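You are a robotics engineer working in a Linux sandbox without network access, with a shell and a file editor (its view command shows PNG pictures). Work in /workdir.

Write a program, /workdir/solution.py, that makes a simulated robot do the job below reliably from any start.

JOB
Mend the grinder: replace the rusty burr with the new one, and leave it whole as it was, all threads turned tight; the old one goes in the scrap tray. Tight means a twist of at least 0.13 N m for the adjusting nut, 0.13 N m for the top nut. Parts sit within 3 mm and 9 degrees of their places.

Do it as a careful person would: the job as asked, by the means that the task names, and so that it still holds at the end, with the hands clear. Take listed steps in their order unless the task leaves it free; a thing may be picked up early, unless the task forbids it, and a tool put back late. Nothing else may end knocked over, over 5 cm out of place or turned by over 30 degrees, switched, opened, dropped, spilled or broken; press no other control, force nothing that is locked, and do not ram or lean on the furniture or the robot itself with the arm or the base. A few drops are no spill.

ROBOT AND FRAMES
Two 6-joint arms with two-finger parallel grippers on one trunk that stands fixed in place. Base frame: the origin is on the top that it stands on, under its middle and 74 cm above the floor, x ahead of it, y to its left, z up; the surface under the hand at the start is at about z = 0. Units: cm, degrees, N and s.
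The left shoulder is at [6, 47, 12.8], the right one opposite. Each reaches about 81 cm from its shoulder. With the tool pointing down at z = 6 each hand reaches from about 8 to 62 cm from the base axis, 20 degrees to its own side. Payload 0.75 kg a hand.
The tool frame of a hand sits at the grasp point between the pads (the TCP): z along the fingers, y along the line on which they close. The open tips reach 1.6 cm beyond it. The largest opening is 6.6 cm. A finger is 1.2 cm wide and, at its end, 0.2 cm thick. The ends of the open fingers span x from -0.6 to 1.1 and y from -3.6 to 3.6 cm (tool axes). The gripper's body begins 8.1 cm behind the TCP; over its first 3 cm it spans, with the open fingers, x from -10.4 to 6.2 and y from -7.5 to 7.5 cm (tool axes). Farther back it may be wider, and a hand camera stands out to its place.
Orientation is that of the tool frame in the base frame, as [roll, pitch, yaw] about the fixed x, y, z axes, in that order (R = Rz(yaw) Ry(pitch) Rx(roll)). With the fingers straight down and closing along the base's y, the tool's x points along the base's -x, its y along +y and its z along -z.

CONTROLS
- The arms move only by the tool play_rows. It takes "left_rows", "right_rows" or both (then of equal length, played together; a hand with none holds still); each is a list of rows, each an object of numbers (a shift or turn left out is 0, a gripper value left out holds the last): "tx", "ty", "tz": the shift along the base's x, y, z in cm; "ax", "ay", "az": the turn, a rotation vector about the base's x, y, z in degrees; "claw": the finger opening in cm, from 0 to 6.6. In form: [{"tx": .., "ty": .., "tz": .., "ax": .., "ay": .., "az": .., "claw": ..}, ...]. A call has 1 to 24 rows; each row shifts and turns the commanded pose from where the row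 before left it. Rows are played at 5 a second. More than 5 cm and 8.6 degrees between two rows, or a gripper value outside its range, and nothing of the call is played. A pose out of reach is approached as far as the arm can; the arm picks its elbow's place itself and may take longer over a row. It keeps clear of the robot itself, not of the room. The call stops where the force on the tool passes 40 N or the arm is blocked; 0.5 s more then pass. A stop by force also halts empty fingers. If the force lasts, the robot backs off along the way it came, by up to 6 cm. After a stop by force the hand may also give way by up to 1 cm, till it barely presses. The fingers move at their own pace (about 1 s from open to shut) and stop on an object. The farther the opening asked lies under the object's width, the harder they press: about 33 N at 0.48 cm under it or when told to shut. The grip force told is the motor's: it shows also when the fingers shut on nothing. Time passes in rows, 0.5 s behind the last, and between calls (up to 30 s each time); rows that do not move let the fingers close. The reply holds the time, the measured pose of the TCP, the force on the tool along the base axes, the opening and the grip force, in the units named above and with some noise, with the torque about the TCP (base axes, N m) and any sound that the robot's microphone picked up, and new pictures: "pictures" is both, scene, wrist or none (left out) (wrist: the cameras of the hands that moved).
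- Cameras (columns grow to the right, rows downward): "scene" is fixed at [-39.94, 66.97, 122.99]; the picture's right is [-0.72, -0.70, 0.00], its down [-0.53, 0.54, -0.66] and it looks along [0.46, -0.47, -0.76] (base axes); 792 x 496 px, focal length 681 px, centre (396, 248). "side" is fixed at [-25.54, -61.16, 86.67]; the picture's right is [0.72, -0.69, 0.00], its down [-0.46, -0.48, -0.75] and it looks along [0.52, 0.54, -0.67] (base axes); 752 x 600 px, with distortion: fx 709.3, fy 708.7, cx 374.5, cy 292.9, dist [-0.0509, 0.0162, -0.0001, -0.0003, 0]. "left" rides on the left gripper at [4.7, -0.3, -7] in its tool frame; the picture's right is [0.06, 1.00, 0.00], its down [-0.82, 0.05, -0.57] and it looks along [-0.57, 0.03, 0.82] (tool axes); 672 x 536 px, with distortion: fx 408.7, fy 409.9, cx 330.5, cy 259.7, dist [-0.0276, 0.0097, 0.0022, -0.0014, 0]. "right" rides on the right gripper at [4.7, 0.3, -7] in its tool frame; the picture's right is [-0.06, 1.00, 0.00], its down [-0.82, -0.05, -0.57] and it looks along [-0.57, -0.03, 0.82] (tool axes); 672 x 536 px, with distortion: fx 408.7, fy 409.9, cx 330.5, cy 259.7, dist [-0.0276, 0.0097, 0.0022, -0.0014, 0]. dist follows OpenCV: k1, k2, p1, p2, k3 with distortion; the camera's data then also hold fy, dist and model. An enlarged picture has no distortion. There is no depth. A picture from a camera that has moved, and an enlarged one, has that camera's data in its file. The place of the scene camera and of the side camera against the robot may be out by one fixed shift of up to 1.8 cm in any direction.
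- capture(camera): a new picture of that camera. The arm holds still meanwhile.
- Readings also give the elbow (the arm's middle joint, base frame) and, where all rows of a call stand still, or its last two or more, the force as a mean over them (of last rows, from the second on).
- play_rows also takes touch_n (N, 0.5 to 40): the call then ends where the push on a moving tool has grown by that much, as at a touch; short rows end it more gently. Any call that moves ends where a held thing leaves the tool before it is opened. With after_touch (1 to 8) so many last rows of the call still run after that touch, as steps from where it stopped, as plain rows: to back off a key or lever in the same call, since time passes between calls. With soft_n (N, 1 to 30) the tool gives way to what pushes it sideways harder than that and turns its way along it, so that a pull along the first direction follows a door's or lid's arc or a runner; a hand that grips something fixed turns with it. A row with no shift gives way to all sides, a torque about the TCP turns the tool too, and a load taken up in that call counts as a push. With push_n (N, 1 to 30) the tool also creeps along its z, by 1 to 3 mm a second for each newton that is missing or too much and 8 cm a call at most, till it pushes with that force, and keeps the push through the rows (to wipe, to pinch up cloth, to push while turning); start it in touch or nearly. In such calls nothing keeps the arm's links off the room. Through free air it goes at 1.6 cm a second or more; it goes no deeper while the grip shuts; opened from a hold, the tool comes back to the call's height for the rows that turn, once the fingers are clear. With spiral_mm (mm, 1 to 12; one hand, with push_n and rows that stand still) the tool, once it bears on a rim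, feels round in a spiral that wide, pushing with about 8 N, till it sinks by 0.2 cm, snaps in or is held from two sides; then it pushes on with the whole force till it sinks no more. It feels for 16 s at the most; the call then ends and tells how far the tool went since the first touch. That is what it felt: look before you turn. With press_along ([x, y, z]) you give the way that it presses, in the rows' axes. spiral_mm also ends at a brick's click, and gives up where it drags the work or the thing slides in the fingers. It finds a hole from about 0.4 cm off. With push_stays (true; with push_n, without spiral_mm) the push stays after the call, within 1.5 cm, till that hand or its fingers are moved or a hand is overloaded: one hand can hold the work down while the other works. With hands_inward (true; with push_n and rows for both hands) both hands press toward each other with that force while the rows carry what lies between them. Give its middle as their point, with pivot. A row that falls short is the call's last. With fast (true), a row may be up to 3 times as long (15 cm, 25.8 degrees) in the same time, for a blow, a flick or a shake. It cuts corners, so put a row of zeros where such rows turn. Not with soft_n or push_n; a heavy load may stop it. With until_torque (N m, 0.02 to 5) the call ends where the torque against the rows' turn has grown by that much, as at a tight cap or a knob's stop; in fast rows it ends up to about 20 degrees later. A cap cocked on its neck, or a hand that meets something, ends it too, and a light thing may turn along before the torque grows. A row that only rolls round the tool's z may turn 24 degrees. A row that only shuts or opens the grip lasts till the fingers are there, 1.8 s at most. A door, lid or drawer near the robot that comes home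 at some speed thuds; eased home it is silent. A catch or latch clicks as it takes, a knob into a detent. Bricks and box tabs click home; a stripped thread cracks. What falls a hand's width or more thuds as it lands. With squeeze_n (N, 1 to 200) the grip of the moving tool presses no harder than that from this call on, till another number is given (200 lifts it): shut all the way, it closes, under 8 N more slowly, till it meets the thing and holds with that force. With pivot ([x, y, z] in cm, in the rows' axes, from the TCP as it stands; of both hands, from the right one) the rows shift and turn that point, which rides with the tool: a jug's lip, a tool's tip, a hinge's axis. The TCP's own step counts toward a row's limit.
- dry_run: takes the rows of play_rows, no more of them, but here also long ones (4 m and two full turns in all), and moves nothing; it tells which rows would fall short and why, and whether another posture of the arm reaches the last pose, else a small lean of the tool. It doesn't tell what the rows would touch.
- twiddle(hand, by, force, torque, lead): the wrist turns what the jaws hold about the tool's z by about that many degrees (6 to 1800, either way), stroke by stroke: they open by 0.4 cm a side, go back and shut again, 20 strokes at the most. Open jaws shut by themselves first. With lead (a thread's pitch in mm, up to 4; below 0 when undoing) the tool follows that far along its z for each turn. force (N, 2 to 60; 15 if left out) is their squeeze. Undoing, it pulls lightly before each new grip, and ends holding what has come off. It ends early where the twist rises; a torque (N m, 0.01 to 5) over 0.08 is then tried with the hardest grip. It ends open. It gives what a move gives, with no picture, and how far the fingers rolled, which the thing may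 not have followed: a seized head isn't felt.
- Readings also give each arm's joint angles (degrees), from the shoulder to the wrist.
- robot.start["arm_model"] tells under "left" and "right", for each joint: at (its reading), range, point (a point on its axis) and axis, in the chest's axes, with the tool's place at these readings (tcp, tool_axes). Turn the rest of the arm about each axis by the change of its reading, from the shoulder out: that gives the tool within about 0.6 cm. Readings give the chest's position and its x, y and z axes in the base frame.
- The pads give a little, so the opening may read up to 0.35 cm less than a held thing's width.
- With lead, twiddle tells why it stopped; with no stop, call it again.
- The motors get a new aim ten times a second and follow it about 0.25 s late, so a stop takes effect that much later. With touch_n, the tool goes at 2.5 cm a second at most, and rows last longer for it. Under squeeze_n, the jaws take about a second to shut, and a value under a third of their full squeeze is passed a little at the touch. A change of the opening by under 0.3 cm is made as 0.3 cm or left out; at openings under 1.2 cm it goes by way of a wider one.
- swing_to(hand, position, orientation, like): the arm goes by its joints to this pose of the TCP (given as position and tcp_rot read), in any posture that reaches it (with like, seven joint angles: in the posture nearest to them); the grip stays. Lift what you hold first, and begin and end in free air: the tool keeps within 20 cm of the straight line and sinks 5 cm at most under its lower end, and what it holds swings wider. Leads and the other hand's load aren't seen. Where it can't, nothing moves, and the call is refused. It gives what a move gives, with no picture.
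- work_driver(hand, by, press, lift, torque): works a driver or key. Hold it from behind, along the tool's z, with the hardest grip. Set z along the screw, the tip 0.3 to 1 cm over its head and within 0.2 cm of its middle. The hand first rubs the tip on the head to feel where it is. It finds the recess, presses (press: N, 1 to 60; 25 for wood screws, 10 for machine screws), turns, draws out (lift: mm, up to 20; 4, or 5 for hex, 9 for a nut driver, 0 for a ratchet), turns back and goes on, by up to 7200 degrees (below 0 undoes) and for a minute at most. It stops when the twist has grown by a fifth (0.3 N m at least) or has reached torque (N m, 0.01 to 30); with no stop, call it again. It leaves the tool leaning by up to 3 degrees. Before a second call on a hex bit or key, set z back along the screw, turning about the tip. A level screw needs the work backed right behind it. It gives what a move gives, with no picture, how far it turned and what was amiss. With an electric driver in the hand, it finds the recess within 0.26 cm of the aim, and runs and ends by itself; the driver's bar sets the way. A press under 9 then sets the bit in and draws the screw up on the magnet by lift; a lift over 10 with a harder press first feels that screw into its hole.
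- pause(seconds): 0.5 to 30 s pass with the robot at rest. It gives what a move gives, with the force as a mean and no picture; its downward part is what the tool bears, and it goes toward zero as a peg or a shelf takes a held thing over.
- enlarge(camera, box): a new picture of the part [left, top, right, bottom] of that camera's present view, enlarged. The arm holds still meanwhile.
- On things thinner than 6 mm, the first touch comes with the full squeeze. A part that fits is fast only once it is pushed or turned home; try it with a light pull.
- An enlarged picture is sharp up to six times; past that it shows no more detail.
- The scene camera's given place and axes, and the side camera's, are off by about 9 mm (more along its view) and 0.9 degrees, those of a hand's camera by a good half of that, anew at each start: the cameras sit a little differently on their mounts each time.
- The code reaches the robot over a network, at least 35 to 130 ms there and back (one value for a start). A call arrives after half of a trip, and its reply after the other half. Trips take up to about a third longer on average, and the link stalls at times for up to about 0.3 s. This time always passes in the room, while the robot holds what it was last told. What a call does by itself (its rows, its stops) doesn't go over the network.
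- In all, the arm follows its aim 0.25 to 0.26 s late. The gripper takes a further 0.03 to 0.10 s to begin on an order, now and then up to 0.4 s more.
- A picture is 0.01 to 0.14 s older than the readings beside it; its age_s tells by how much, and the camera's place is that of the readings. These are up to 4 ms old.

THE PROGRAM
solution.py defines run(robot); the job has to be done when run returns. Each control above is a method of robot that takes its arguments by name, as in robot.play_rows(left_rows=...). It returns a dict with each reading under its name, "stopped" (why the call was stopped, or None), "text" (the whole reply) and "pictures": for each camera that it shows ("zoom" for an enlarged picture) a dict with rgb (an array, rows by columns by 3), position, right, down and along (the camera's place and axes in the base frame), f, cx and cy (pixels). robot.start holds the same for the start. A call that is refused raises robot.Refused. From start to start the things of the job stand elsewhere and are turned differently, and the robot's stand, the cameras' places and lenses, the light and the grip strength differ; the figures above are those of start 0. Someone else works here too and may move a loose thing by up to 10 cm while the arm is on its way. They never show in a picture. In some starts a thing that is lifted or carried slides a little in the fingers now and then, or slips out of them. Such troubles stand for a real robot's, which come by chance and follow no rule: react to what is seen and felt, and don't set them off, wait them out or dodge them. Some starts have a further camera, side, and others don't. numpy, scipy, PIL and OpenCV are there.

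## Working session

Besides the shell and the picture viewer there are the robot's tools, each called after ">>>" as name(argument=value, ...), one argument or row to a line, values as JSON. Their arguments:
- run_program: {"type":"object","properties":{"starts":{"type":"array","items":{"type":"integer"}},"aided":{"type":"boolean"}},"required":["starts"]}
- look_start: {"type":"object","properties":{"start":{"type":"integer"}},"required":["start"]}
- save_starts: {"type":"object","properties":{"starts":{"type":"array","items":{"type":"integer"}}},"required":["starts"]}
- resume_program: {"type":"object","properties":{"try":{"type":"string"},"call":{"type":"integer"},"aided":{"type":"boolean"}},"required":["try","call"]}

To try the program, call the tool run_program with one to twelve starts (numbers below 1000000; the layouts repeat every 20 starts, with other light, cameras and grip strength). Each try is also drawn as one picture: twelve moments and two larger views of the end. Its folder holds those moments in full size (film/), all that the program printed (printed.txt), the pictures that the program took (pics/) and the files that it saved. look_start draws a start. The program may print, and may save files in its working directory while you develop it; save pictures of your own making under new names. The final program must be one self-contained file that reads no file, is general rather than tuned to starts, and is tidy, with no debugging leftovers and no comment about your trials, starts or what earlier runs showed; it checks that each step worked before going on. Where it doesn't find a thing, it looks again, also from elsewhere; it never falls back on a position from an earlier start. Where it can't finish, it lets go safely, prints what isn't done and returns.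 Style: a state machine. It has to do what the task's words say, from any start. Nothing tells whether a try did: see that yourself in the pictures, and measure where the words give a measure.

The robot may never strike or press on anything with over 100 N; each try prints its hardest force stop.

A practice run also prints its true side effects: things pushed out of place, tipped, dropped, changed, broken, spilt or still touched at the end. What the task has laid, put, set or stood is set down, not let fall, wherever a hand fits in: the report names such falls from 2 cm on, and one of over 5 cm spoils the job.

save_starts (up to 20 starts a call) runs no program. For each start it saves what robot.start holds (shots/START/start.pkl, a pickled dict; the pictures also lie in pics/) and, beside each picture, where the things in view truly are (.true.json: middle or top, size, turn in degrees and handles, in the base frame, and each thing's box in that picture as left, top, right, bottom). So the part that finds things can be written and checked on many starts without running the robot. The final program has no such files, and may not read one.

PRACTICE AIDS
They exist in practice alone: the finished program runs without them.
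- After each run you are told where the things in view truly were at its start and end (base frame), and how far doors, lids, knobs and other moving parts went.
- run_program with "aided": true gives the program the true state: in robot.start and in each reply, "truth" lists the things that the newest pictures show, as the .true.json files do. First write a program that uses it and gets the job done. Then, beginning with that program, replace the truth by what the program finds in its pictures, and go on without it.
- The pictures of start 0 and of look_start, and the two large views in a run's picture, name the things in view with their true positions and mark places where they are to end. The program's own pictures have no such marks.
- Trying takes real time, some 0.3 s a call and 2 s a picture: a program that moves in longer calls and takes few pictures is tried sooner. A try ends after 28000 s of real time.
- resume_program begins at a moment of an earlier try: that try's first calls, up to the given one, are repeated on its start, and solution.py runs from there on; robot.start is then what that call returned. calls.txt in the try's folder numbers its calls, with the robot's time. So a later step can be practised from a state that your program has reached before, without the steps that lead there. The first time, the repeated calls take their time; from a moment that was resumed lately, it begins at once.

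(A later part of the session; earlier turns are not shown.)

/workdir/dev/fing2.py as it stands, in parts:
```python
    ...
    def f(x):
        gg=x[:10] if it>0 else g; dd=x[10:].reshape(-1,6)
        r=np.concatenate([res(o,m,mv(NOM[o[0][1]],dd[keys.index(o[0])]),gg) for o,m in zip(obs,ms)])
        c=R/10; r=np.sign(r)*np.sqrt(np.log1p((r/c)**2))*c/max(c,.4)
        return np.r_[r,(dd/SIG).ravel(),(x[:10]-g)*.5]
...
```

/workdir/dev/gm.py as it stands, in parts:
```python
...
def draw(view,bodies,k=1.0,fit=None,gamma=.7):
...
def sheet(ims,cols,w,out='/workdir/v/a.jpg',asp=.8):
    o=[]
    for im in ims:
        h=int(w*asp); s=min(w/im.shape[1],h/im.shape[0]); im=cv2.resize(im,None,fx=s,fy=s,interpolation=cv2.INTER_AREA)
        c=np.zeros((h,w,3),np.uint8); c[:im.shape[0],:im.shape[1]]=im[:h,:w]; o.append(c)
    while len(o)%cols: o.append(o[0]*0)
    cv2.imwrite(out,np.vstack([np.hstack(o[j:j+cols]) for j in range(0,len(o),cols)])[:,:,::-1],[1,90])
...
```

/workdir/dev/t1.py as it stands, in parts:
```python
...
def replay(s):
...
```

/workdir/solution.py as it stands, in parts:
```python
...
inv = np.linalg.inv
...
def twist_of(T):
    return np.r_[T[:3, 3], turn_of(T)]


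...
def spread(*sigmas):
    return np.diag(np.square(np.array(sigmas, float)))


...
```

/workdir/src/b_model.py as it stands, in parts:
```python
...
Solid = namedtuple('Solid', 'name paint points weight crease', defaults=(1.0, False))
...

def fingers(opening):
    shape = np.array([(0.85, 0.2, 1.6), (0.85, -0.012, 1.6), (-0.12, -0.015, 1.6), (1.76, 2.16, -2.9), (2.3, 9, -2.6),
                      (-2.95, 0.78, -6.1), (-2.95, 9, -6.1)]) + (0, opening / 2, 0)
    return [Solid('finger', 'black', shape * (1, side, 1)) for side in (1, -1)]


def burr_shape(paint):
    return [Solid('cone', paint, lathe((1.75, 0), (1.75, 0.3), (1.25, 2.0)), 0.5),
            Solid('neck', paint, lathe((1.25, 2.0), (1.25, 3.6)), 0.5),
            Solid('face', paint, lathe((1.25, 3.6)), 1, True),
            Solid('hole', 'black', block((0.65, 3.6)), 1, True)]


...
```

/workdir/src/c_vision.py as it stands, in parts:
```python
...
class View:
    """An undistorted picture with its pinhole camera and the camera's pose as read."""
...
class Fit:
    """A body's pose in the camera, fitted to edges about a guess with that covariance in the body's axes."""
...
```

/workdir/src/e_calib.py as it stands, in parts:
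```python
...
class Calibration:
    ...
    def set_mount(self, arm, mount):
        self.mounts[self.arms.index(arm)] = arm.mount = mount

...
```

View /workdir/start0/pics/000_scene.png

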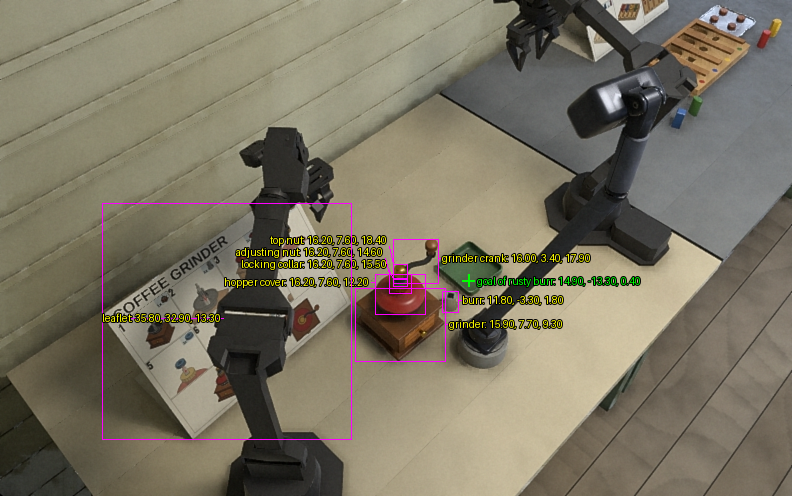

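```bash
cd /workdir && cat > dev/t2.py <<'E'
from t1 import *
s=int(sys.argv[1]); arms,T,shots,start=replay(s); ims=[]
for a,st,p in shots[:6]:
    v=View(pic(p)); f=Fit(v,fingers(6.6),inv(a.mount),spread(.4,.4,.4,.3,.3,.3),40)
    print(a.side,'%.2f'%f.support,twist_of(inv(f.pose)@inv(a.mount))); ims.append(draw(v,None,1,f,.6))
sheet(ims,3,660)
E
python dev/t2.py 0; cat dev/fing2.py
```

```text
left 0.60 [-0.31  0.01  0.59  0.03 -0.15 -0.05]
left 0.70 [-0.4   0.01  0.09  0.05 -0.15  0.09]
left 0.63 [-0.33  0.01  0.44  0.01 -0.05  0.  ]
right 0.40 [ 0.54  0.28 -0.12 -0.12  0.16  0.09]
right 0.70 [ 0.15  0.49  0.33 -0.19  0.02  0.14]
right 0.69 [ 0.15  0.48  0.34 -0.21  0.01  0.12]
from fing import *
obs=[]  # (key,w,gray,K,M0)
NOM={}
for run in ('004_start3','004_start5'):
    for n,name,kw,r in load('/workdir/runs/'+run):
        side=kw.get('camera')
        if side in('left','right') and n<50:
            p=pic(list(r['pictures'].values())[0]); im,K=und(p); w=r['state'][side+'_opening']
            if w<1: continue
            NOM.setdefault(side,[]).append(np.linalg.inv(toolT(r['state'],side))@camT(p))
            obs.append(((int(run[-1]),side),w,cv2.GaussianBlur(im.astype(np.float32).max(2),(0,0),.7),K))
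for i in range(20):
    s=pickle.load(open(f'/workdir/shots/{i}/start.pkl','rb'))
    for side in('left','right'):
        im,K=und(s['pictures'][side]); obs.append(((i,side),6.6,cv2.GaussianBlur(im.astype(np.float32).max(2),(0,0),.7),K))
for s in NOM:
    M=np.eye(4); M[:3,3]=np.mean([m[:3,3] for m in NOM[s]],0); M[:3,:3]=Rot.from_matrix([m[:3,:3] for m in NOM[s]]).mean().as_matrix(); NOM[s]=M
    print(s,M[:3,3],Rot.from_matrix(M[:3,:3]).as_euler('xyz',degrees=True))
keys=sorted({o[0] for o in obs})
g=np.array([1.2,2.2, .6,.2, 0.,0., -.6,0.,-.7,.15])
def lines(g):
    return [(np.array([g[0],g[1],-2]),np.array([g[2],g[3],1.6])),(np.array([.5,g[4],1.6]),np.array([-.45,g[5],1.6])),(np.array([g[6],g[7],1.6]),np.array([g[8],g[9],-3]))]
TS=[np.linspace(0,.93,24),np.linspace(.05,.85,8),np.linspace(.05,1.2,30)]
def pts(g,w):
    for s in(1,-1):
        for k,(a,b) in enumerate(lines(g)):
            yield s,k,(a+[0,w/2,0])*[1,s,1],(b+[0,w/2,0])*[1,s,1]
def measure(o,M,g,R):
    key,w,gr,K=o; out=[]
    for s,k,a,b in pts(g,w):
        X=a+TS[k][:,None]*(b-a); u=proj(K,M,X); t=u[-1]-u[0]; t/=np.linalg.norm(t); n=np.array([t[1],-t[0]])*-s
        d=np.arange(-R,R+.1,.5); q=u[:,None]+d[None,:,None]*n
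        v=map_coordinates(gr,[q[...,1],q[...,0]],order=1,cval=np.nan)
        G=v[:,2:]-v[:,:-2]; Gs=G/(v[:,1:-1]+20); Gs=np.nan_to_num(Gs); G=np.nan_to_num(G)
        for i in range(len(u)):
            j=Gs[i].argmax(); lo=max(j-3,1); j=lo+G[i,lo:j+5].argmax()
            if not 0<j<G.shape[1]-1 or G[i,j]<10 or v[i,max(0,j-6)]>110: continue
            e=.5*(G[i,j-1]-G[i,j+1])/min(G[i,j-1]-2*G[i,j]+G[i,j+1],-1e-6)
            out.append((s,k,*(u[i]+n*(d[j+1]+.5*np.clip(e,-1,1)))))
    return np.array(out)
def res(o,m,M,g):
    key,w,gr,K=o; r=np.zeros(len(m))
    for s,k,a,b in pts(g,w):
        sel=(m[:,0]==s)&(m[:,1]==k); u=proj(K,M,np.array([a,b])); t=u[1]-u[0]; t/=np.linalg.norm(t)
        r[sel]=(m[sel,2:]-u[0])@np.array([t[1],-t[0]])
    return r*409/K[0]
D={k:np.zeros(6) for k in keys}; SIG=np.array([.3]*3+[.3]*3)
for it,R in enumerate((40,25,12,6,4,3)):
    ms=[measure(o,mv(NOM[o[0][1]],D[o[0]]),g,R*o[3][0]/409) for o in obs]
    def f(x):
        gg=x[:10] if it>0 else g; dd=x[10:].reshape(-1,6)
        r=np.concatenate([res(o,m,mv(NOM[o[0][1]],dd[keys.index(o[0])]),gg) for o,m in zip(obs,ms)])
        c=R/10; r=np.sign(r)*np.sqrt(np.log1p((r/c)**2))*c/max(c,.4)
        return np.r_[r,(dd/SIG).ravel(),(x[:10]-g)*.5]
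    x=least_squares(f,np.r_[g,np.concatenate([D[k] for k in keys])],max_nfev=12).x
    g=x[:10] if it else g; D=dict(zip(keys,x[10:].reshape(-1,6)))
    print(it,g,flush=True)
for k in keys:
    r=np.concatenate([res(o,m,mv(NOM[k[1]],D[k]),g) for o,m in zip(obs,ms) if o[0]==k]); print(k,D[k],len(r),np.median(abs(r)).round(2))
for s in NOM: print(s,np.mean([D[k] for k in keys if k[1]==s],0),np.std([D[k] for k in keys if k[1]==s],0))
```

View /workdir/v/a.jpg

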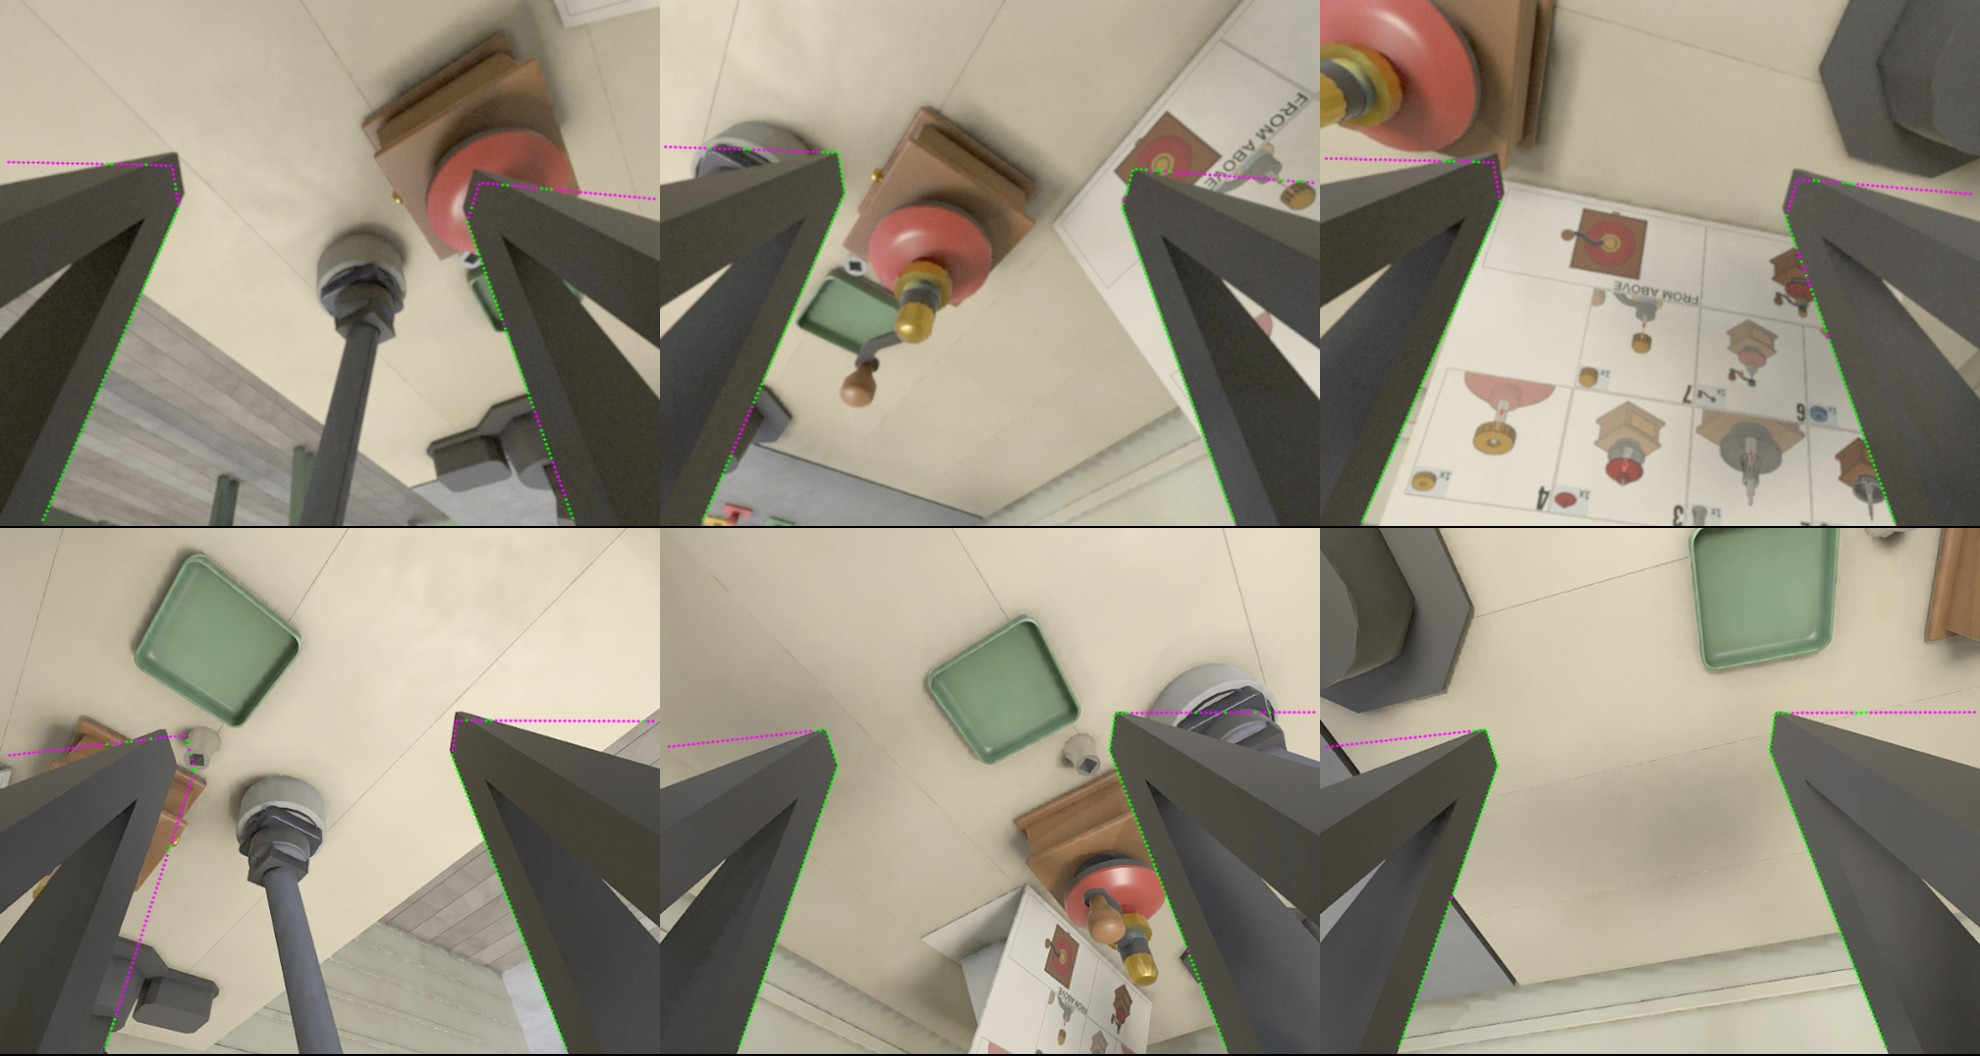

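```bash
cd /workdir && grep -n -A12 "def finger" src_old/b_model.py; python - <<'E'
import re
s=open('/workdir/src/b_model.py').read()
old=s[s.index("def fingers(opening):"):s.index("def burr_shape")]
new='''def fingers(opening):
    shape = np.array([(0.85, 0.2, 1.6), (0.85, -0.012, 1.6), (-0.12, -0.015, 1.6), (2.1, 2.9, -4.6),
                      (-2.95, 0.78, -6.1), (-1, 4, -6.1)]) + (0, opening / 2, 0)
    return [Solid('finger', 'black', shape * (1, side, 1)) for side in (1, -1)]


'''
open('/workdir/src/b_model.py','w').write(s.replace(old,new))
E
cat > dev/t2.py <<'E'
from t1 import *
ims=[]
for s in (0,14,8,13,4,9,1,6):
  arms,T,shots,start=replay(s)
  for A in arms.values():
    V=[View(pic(p)) for a,st,p in shots[:6] if a is A]
    for v in V:
        f=Fit(v,fingers(6.6),inv(A.mount),spread(.4,.4,.4,.3,.3,.3),40); print('     %.2f'%f.support,twist_of(inv(f.pose)@inv(A.mount)))
    v=V[0]; v.rgb=np.max([x.rgb for x in V],0)
    f=Fit(v,fingers(6.6),inv(A.mount),spread(.4,.4,.4,.3,.3,.3),40)
    print(s,A.side,'%.2f'%f.support,twist_of(inv(f.pose)@inv(A.mount))); ims.append(draw(v,None,1,f,.6))
sheet(ims[:6],3,660)
E
python dev/t2.py
```

```text
28:def fingers(opening):
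29-    shape = np.array([(0.85, 0.2, 1.6), (0.85, -0.012, 1.6), (-0.12, -0.015, 1.6), (1.76, 2.16, -2.9), (2.3, 9, -2.6),
30-                      (-2.95, 0.78, -6.1), (-2.95, 9, -6.1)]) + (0, opening / 2, 0)
31-    return [Solid('finger', 'black', shape * (1, side, 1)) for side in (1, -1)]
32-
33-
34-BODY = [Solid('foot', 'wood', block((6.705, 0.1), (6.705, 1.0), corner=0.25)),
35-        Solid('box', 'wood', block((5.75, 0.9), (5.75, 6.6)), 0),
36-        Solid('plate', 'wood', block((6.355, 6.82), (6.355, 7.36), corner=0.25)),
37-        Solid('throat', 'iron', lathe((3, 7.4), (4.8, 10)), 0),
38-        Solid('hopper', 'iron', lathe((5.005, 10), (5.005, 10.8)))]
39-SHAPES = {
40-    'burr': [Solid('burr', 'steel', lathe((1.75, 0), (1.2, 3.6)))],
     0.92 [-0.4   0.02  0.1   0.11 -0.17  0.19]
     0.85 [-0.4   0.01  0.1   0.08 -0.15  0.15]
     0.94 [-0.4   0.02  0.1   0.09 -0.11  0.17]
0 left 1.00 [-0.4   0.01  0.1   0.09 -0.13  0.16]
     0.95 [ 0.14  0.49  0.32 -0.14 -0.01  0.23]
     0.92 [ 0.14  0.49  0.32 -0.14 -0.01  0.25]
     0.99 [ 0.14  0.49  0.32 -0.14 -0.01  0.24]
0 right 1.00 [ 0.14  0.49  0.32 -0.13 -0.    0.25]
     0.99 [-0.47 -0.12  1.06 -0.16  0.05 -0.13]
     0.95 [-0.47 -0.12  1.06 -0.18  0.07 -0.15]
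     0.94 [-0.47 -0.12  1.05 -0.16  0.08 -0.13]
14 left 1.00 [-0.47 -0.12  1.06 -0.18  0.07 -0.15]
     0.97 [ 0.24  0.06 -0.3   0.18 -0.04  0.45]
     0.95 [ 0.24  0.06 -0.3   0.2  -0.03  0.46]
     0.99 [ 0.24  0.06 -0.3   0.19 -0.02  0.46]
14 right 1.00 [ 0.24  0.06 -0.3   0.19 -0.03  0.46]
     0.94 [-0.65  0.42  0.07 -0.14 -0.41 -0.5 ]
     0.96 [-0.65  0.42  0.07 -0.19 -0.44 -0.53]
     0.99 [-0.65  0.42  0.06 -0.2  -0.42 -0.53]
8 left 1.00 [-0.65  0.42  0.06 -0.2  -0.43 -0.53]
     0.97 [-0.06  0.13  0.14  0.07  0.19  0.48]
     0.93 [-0.06  0.13  0.15  0.13  0.22  0.49]
     0.98 [-0.06  0.13  0.14  0.1   0.24  0.51]
8 right 1.00 [-0.06  0.13  0.14  0.11  0.21  0.51]
     0.97 [ 0.52  0.08 -0.62 -0.2   0.44 -0.43]
     0.89 [ 0.52  0.08 -0.61 -0.24  0.45 -0.42]
     1.00 [ 0.52  0.08 -0.62 -0.24  0.48 -0.41]
13 left 1.00 [ 0.52  0.08 -0.62 -0.24  0.49 -0.45]
     0.91 [-0.37 -0.09  0.7  -0.11  0.19  0.23]
     0.96 [-0.37 -0.09  0.7  -0.08  0.16  0.24]
     1.00 [-0.37 -0.09  0.7  -0.09  0.2   0.24]
13 right 1.00 [-0.37 -0.09  0.7  -0.1   0.19  0.24]
     0.97 [-0.13 -0.42  0.22  0.   -0.19 -0.21]
     0.91 [-0.13 -0.43  0.23 -0.01 -0.16 -0.22]
     0.94 [-0.13 -0.42  0.22  0.   -0.15 -0.21]
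4 left 1.00 [-0.13 -0.42  0.23 -0.02 -0.17 -0.22]
     0.94 [ 0.05  0.29 -0.53  0.44 -0.52 -0.16]
     0.91 [ 0.05  0.29 -0.53  0.41 -0.5  -0.15]
     0.99 [ 0.05  0.29 -0.53  0.42 -0.53 -0.16]
4 right 1.00 [ 0.05  0.29 -0.53  0.43 -0.54 -0.16]
     0.97 [ 0.67  0.13 -1.26  0.17 -0.02 -0.35]
     0.89 [ 0.67  0.13 -1.26  0.13 -0.01 -0.41]
     0.98 [ 0.67  0.13 -1.26  0.17 -0.01 -0.34]
9 left 1.00 [ 0.67  0.13 -1.26  0.16 -0.02 -0.35]
     0.94 [-0.26  0.43  0.35  0.33 -0.35 -0.1 ]
     0.98 [-0.26  0.43  0.35  0.34 -0.36 -0.1 ]
     0.99 [-0.26  0.44  0.35  0.32 -0.36 -0.1 ]
9 right 1.00 [-0.26  0.44  0.35  0.33 -0.37 -0.09]
     0.98 [ 0.3  -0.06 -0.18  0.18  0.13 -0.36]
     0.93 [ 0.3  -0.05 -0.18  0.16  0.12 -0.36]
     0.98 [ 0.3  -0.05 -0.18  0.2   0.16 -0.34]
1 left 1.00 [ 0.3  -0.05 -0.18  0.18  0.14 -0.36]
     0.96 [-0.15 -0.31 -0.11  0.44 -0.06 -0.12]
     0.89 [-0.16 -0.31 -0.11  0.5  -0.08 -0.12]
     0.99 [-0.15 -0.31 -0.11  0.45 -0.05 -0.14]
1 right 1.00 [-0.16 -0.31 -0.11  0.47 -0.08 -0.12]
     0.93 [-0.46  0.43 -0.22  0.05 -0.18 -0.52]
     0.92 [-0.46  0.43 -0.22  0.   -0.14 -0.56]
     0.94 [-0.46  0.44 -0.22  0.07 -0.08 -0.51]
6 left 1.00 [-0.46  0.43 -0.22  0.02 -0.12 -0.56]
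     0.97 [ 0.26  0.21 -0.08  0.08  0.02  0.49]
     0.92 [ 0.26  0.21 -0.08  0.11 -0.02  0.49]
     0.99 [ 0.26  0.21 -0.08  0.07  0.03  0.5 ]
6 right 1.00 [ 0.26  0.21 -0.08  0.09 -0.    0.5 ]
```

View /workdir/v/a.jpg

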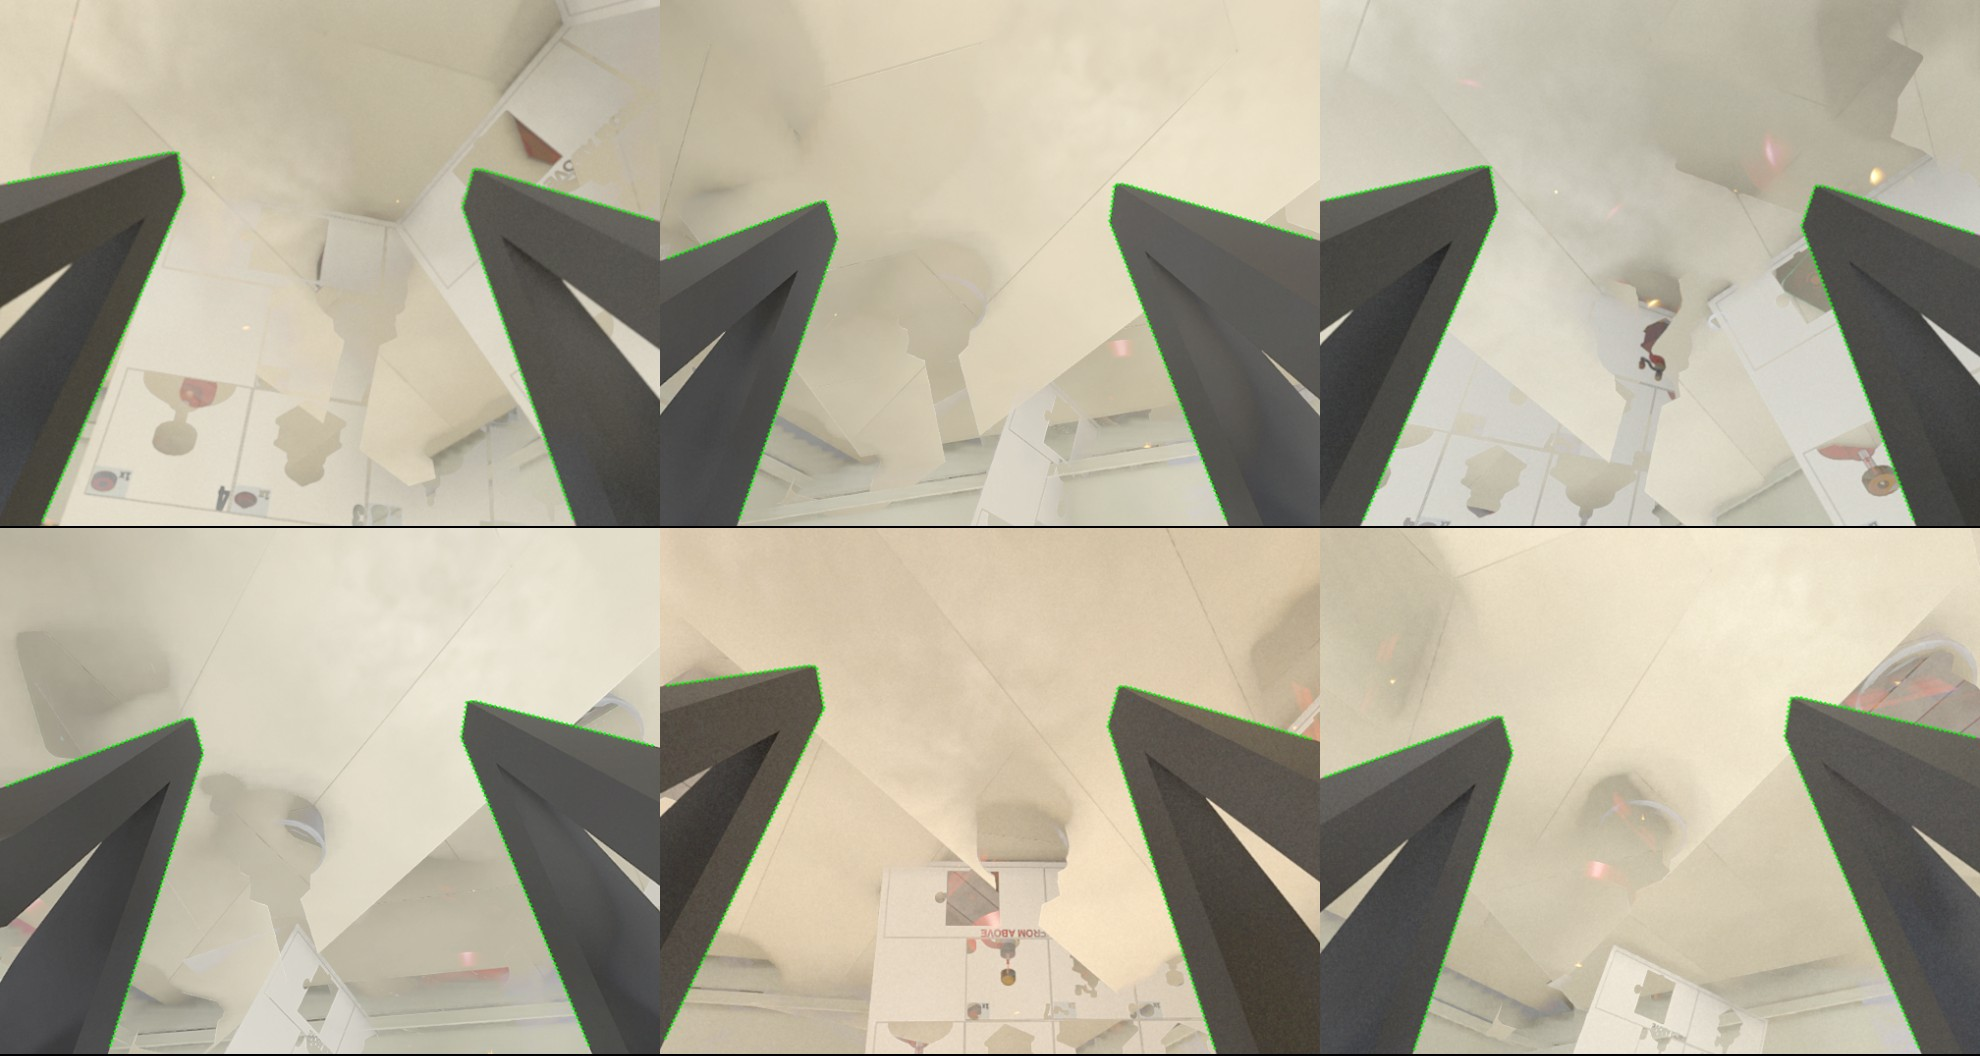

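```bash
cd /workdir && python - <<'E'
s=open('dev/t1.py').read()
old=s[s.index("        fits=[]\n"):s.index("    B=[]")]
new='''        V=[View(pic(p)) for a,st,p in shots[:6] if a is A]; v=V[0]; v.rgb=np.max([x.rgb for x in V],0)
        f=Fit(v,fingers(6.6),inv(A.mount),spread(.5,.5,.6,.3,.3,.3),70); assert f.support>.95
        cal.set_mount(A,inv(f.pose))
'''
open('dev/t1.py','w').write(s.replace(old,new))
E
python dev/t1.py 0 14 8 13 4 9 1 6 | grep -v acq | cut -c1-170
cat > dev/t3.py <<'E'
from t1 import *
ims=[]
for s in (0,14,8,13,4,9,1,6):
    arms,T,shots,start=replay(s)
    for a,st,p in shots[6:]:
        if 'zoom' in p['file']: ims.append(pic(p)['rgb'])
sheet(ims,4,495,asp=.7)
E
python dev/t3.py
```

```text
0 red [(63, [0.9, 2.7]), (67, [0.6, 2.6]), (58, [0.7, 2.7]), (60, [-0.0, -3.8]), (76, [1.7, -1.3]), (59, [-0.3, 3.8])]
   left 0.93 306 [ 0.59 -0.23 -0.24  0.87  2.25 -0.02] [ 0.54  0.03 -0.85] [-0.14 -0.1   0.04  1.51 -1.83  0.13]
   left 0.82 400 [-0.04 -0.05  0.06  0.09  0.18  0.22] [ 0.59 -0.27 -0.6 ] [-0.17  0.5  -0.6   1.65 -1.82  0.24]
   left 0.94 399 [ 0.07 -0.03  0.01 -0.27  0.3  -0.22] [ 0.87 -0.42  0.05] [-0.42  0.76 -0.9   1.48 -1.9   0.75]
   right 0.84 315 [ 0.34 -0.13 -0.58  1.72 -2.29  0.43] [ 1.11 -0.09  0.41] [-1.72 -0.93  0.94  2.26 -1.89 -0.69]
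   right 0.93 392 [-0.07  0.17  0.01  0.1  -0.25 -0.14] [ 0.85 -0.06 -0.15] [-1.22 -1.32  1.63  2.13 -2.33  0.25]
   right 0.98 433 [-0.09  0.06  0.06  0.2   0.07  0.01] [ 0.77 -0.06 -0.3 ] [-1.14 -1.45  1.97  2.13 -2.43  0.49]
14 red [(71, [-3.2, 0.4]), (66, [-3.6, 0.6]), (65, [-3.7, 0.3]), (82, [-0.1, 1.5]), (73, [-0.8, -2.2]), (76, [-1.4, 0.3]), (28, [-9.1, -103.7])]
   left 0.93 336 [ 0.43  1.3   0.02 -4.99  1.64  0.07] [ 0.64  0.63 -3.85] [ 0.41 -0.02  0.22 -5.17 -1.26 -0.39]
   left 0.92 447 [-0.4   0.55  0.04 -0.21 -0.18  0.  ] [1.02 0.96 0.76] [ 0.73  0.1   0.12 -5.34 -0.83  4.5 ]
   left 0.97 412 [ 0.03 -0.06  0.08 -0.03 -0.03 -0.03] [1.02 0.91 0.76] [ 0.72  0.18  0.13 -5.35 -0.86  4.52]
   right 0.85 262 [-0.7  -0.68  0.45  2.45 -0.48  0.37] [ 0.12  0.29 -1.  ] [-0.85  0.32 -0.53  2.14  1.66  2.24]
   right 0.98 360 [ 0.01 -0.1   0.14  0.25 -0.04 -0.  ] [ 0.13  0.26 -0.93] [-1.02  0.52 -0.74  2.28  1.76  2.06]
   right 0.97 298 [-0.05 -0.   -0.04 -0.1   0.2   0.05] [ 0.19  0.26 -0.77] [-1.11  0.52 -0.8   2.19  1.74  1.79]
8 red [(65, [-1.0, 2.7]), (60, [-3.2, -2.7]), (35, [-5.4, -69.5]), (78, [1.1, -0.3]), (30, [0.9, -66.5]), (76, [-0.4, 0.0])]
   right 0.88 306 [-0.66  0.65 -0.21 -2.48 -2.54 -0.05] [1.05 0.32 4.46] [ 0.07  0.37 -0.09 -0.68 -3.74 -0.06]
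   right 0.94 383 [-0.01  0.59  0.01  0.29 -0.02 -0.06] [ 1.35 -0.05  0.86] [ 0.18  0.22  0.14 -0.79 -3.74  3.56]
   right 0.95 396 [-0.04 -0.03 -0.06  0.05  0.13  0.18] [ 1.4  -0.12  0.76] [ 0.07  0.21  0.09 -0.84 -3.63  3.62]
   left 0.94 305 [-0.6  -1.47  0.03 -1.73 -0.61  1.24] [0.59 0.46 1.85] [ 0.61  0.37 -0.4  -1.95 -0.4  -0.37]
   left 0.93 428 [ 0.28 -0.13 -0.03 -0.1  -0.16  0.29] [0.78 0.35 1.06] [ 0.17  0.98 -1.54 -2.05 -0.01 -1.84]
   left 0.93 400 [ 0.06 -0.09  0.1   0.07  0.03 -0.01] [0.79 0.34 1.03] [ 0.08  0.93 -1.32 -2.01 -0.12 -1.9 ]
13 red [(44, [0.8, 2.4]), (29, [-1.3, -1.4]), (42, [-0.7, -1.4]), (38, [0.4, -1.4]), (29, [13.0, -66.2]), (73, [0.8, 1.8]), (31, [21.7, -73.0]), (75, [-0.4, -0.4])]
   right 0.84 311 [-0.22 -0.13  0.06  0.51 -0.85  0.  ] [ 0.61 -0.09 -2.59] [-0.06  0.03  0.22  0.76 -0.89  0.08]
   right 0.96 390 [ 0.14 -0.38 -0.01 -0.25 -0.07  0.23] [0.39 0.05 0.09] [-0.14  0.12  0.14  0.58 -0.87 -2.53]
   right 0.91 415 [-0.04 -0.05 -0.07  0.09  0.12 -0.08] [0.34 0.06 0.14] [-0.11  0.14  0.06  0.58 -0.79 -2.54]
   left 0.93 290 [-0.09 -0.38 -0.53 -0.17  0.15  0.05] [0.08 0.23 0.6 ] [ 0.04 -0.07 -0.92 -0.18  0.79  0.37]
   left 0.91 380 [ 0.04 -0.04  0.11 -0.08 -0.   -0.04] [0.22 0.19 0.33] [-0.16  0.06 -0.99 -0.22  0.73 -0.09]
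   left 0.94 380 [ 0.01  0.04 -0.03 -0.07  0.08 -0.37] [0.22 0.17 0.33] [-0.1   0.1  -1.06 -0.28  0.72  0.08]
4 red [(71, [0.6, 1.1]), (73, [0.2, 0.9]), (46, [-1.4, 0.5]), (79, [1.8, 0.2]), (77, [0.6, 0.4]), (33, [-2.5, -79.4]), (51, [-1.5, -0.8])]
   left 0.90 312 [-0.55 -0.11  0.28  0.42 -2.09  0.01] [0.95 0.8  7.17] [ 0.17  0.18  0.19 -1.97  0.47 -0.14]
   left 0.50 422 [ 0.36  0.37  0.02  0.65 -0.44 -0.08] [0.66 0.92 3.98] [ 0.14 -0.24  0.69 -2.47  0.54 -3.37]
   left 0.94 395 [ 0.2  -0.18  0.11  0.02  0.13 -0.06] [0.41 1.23 3.39] [ 0.04 -0.88  1.57 -2.44  0.3  -3.97]
   right 0.89 277 [ 0.26  0.53  0.08 -0.76  0.91 -6.69] [-1.05  0.38  0.83] [ 0.51  0.27 -0.84  0.05  1.62 -3.57]
   right 0.96 350 [ 0.06  0.02  0.04  0.12  0.04 -0.11] [-1.    0.39  0.95] [ 0.36  0.38 -0.98  0.07  1.6  -3.89]
   right 0.95 390 [-0.08 -0.01  0.07 -0.14  0.08 -0.1 ] [-0.99  0.37  0.98] [ 0.37  0.22 -0.62  0.01  1.48 -3.98]
9 red [(75, [1.1, 0.2]), (75, [0.9, 0.3]), (67, [0.5, 0.6]), (66, [5.5, -5.0]), (76, [-0.4, 0.2]), (28, [3.1, -1.4])]
   left 0.90 283 [ 0.74 -0.15  0.03  0.59  2.84 -0.01] [-0.56 -0.67 -3.41] [-0.22  0.01  0.14  2.91 -0.49  0.29]
   left 0.93 419 [-0.44 -0.16 -0.    0.11 -0.41 -0.06] [-0.19 -0.24 -0.25] [-0.07 -0.38  0.46  2.65 -0.56  3.62]
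   left 0.94 382 [ 0.07  0.06  0.12 -0.18 -0.22 -0.05] [-0.04 -0.47 -0.02] [-0.04  0.06  0.15  2.51 -0.63  3.88]
   right 0.88 272 [-2.07  2.87 -0.56  3.9   1.3  -6.84] [-0.05 -0.14 -0.14] [-0.8  -1.3   1.43  4.25 -0.77 -5.66]
   right 0.95 327 [ 0.03 -0.06  0.04  0.24 -0.12 -0.24] [ 0.05 -0.05  0.06] [-1.11 -1.29  1.55  4.33 -0.98 -6.29]
   right 0.96 341 [-0.04 -0.07  0.02 -0.31 -0.18  0.06] [0.21 0.   0.43] [-1.33 -1.23  1.42  4.18 -1.04 -6.93]
1 red [(48, [-3.5, 1.3]), (61, [-3.0, 1.3]), (85, [0.5, 1.4]), (74, [-1.5, 0.8]), (75, [2.1, 2.0]), (28, [-3.1, -98.3])]
   left 0.92 302 [ 0.22  1.07  0.12 -4.1   0.85  0.03] [0.69 0.98 3.3 ] [ 0.39  0.07  0.08 -4.22  0.25 -0.35]
   left 0.93 376 [ 0.11 -0.3   0.06 -0.36 -0.18 -0.17] [0.62 0.88 1.48] [ 0.34  0.16  0.   -4.51  0.15 -2.15]
   left 0.96 386 [-0.02 -0.04  0.03  0.07  0.06 -0.07] [0.61 0.89 1.5 ] [ 0.3   0.11  0.09 -4.51  0.08 -2.12]
   right 0.92 275 [-0.28 -0.34  0.26  1.88 -0.59 -1.49] [-0.46  0.11 -0.29] [-0.35  0.07 -0.4   1.34  1.81  0.56]
   right 0.95 411 [-0.04 -0.01  0.15  0.26  0.13 -0.08] [-0.47  0.08 -0.24] [-0.42  0.23 -0.5   1.43  1.99  0.43]
   right 0.95 293 [-0.08  0.05 -0.09 -0.12  0.14  0.02] [-0.38  0.11 -0.01] [-0.56  0.32 -0.75  1.36  2.05  0.04]
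6 red [(29, [-1.5, 1.7]), (65, [-2.1, -0.1]), (71, [1.4, -0.9]), (33, [0.3, -92.1]), (77, [2.3, -1.1]), (65, [0.0, 1.4])]
   left 0.91 300 [-0.4   0.37  0.15 -1.43 -1.52 -0.02] [-0.1   0.4  -1.12] [ 0.18 -0.02 -0.   -1.82  1.1  -0.16]
   left 0.86 404 [-0.12  0.05  0.07 -0.02  0.17 -0.07] [ 0.09  0.23 -0.16] [ 0.2   0.44 -0.59 -1.7   1.17  0.88]
   left 0.96 341 [-0.02 -0.04  0.   -0.07  0.41 -0.03] [0.14 0.18 0.19] [ 0.17  0.41 -0.55 -1.75  0.99  1.23]
   right 0.85 294 [ 0.18  0.67 -0.15  2.12 -1.21 -2.46] [-0.03  0.16 -0.15] [-1.1  -0.44  0.41  2.62  0.26 -2.08]
   right 0.92 379 [-0.03 -0.    0.05  0.13  0.12  0.14] [-0.05  0.15 -0.15] [-1.13 -0.39  0.36  2.71  0.35 -1.98]
   right 0.93 370 [-0.06  0.02  0.01  0.31  0.21 -0.05] [-0.12  0.13 -0.33] [-1.05 -0.34  0.29  2.63  0.55 -1.72]
```

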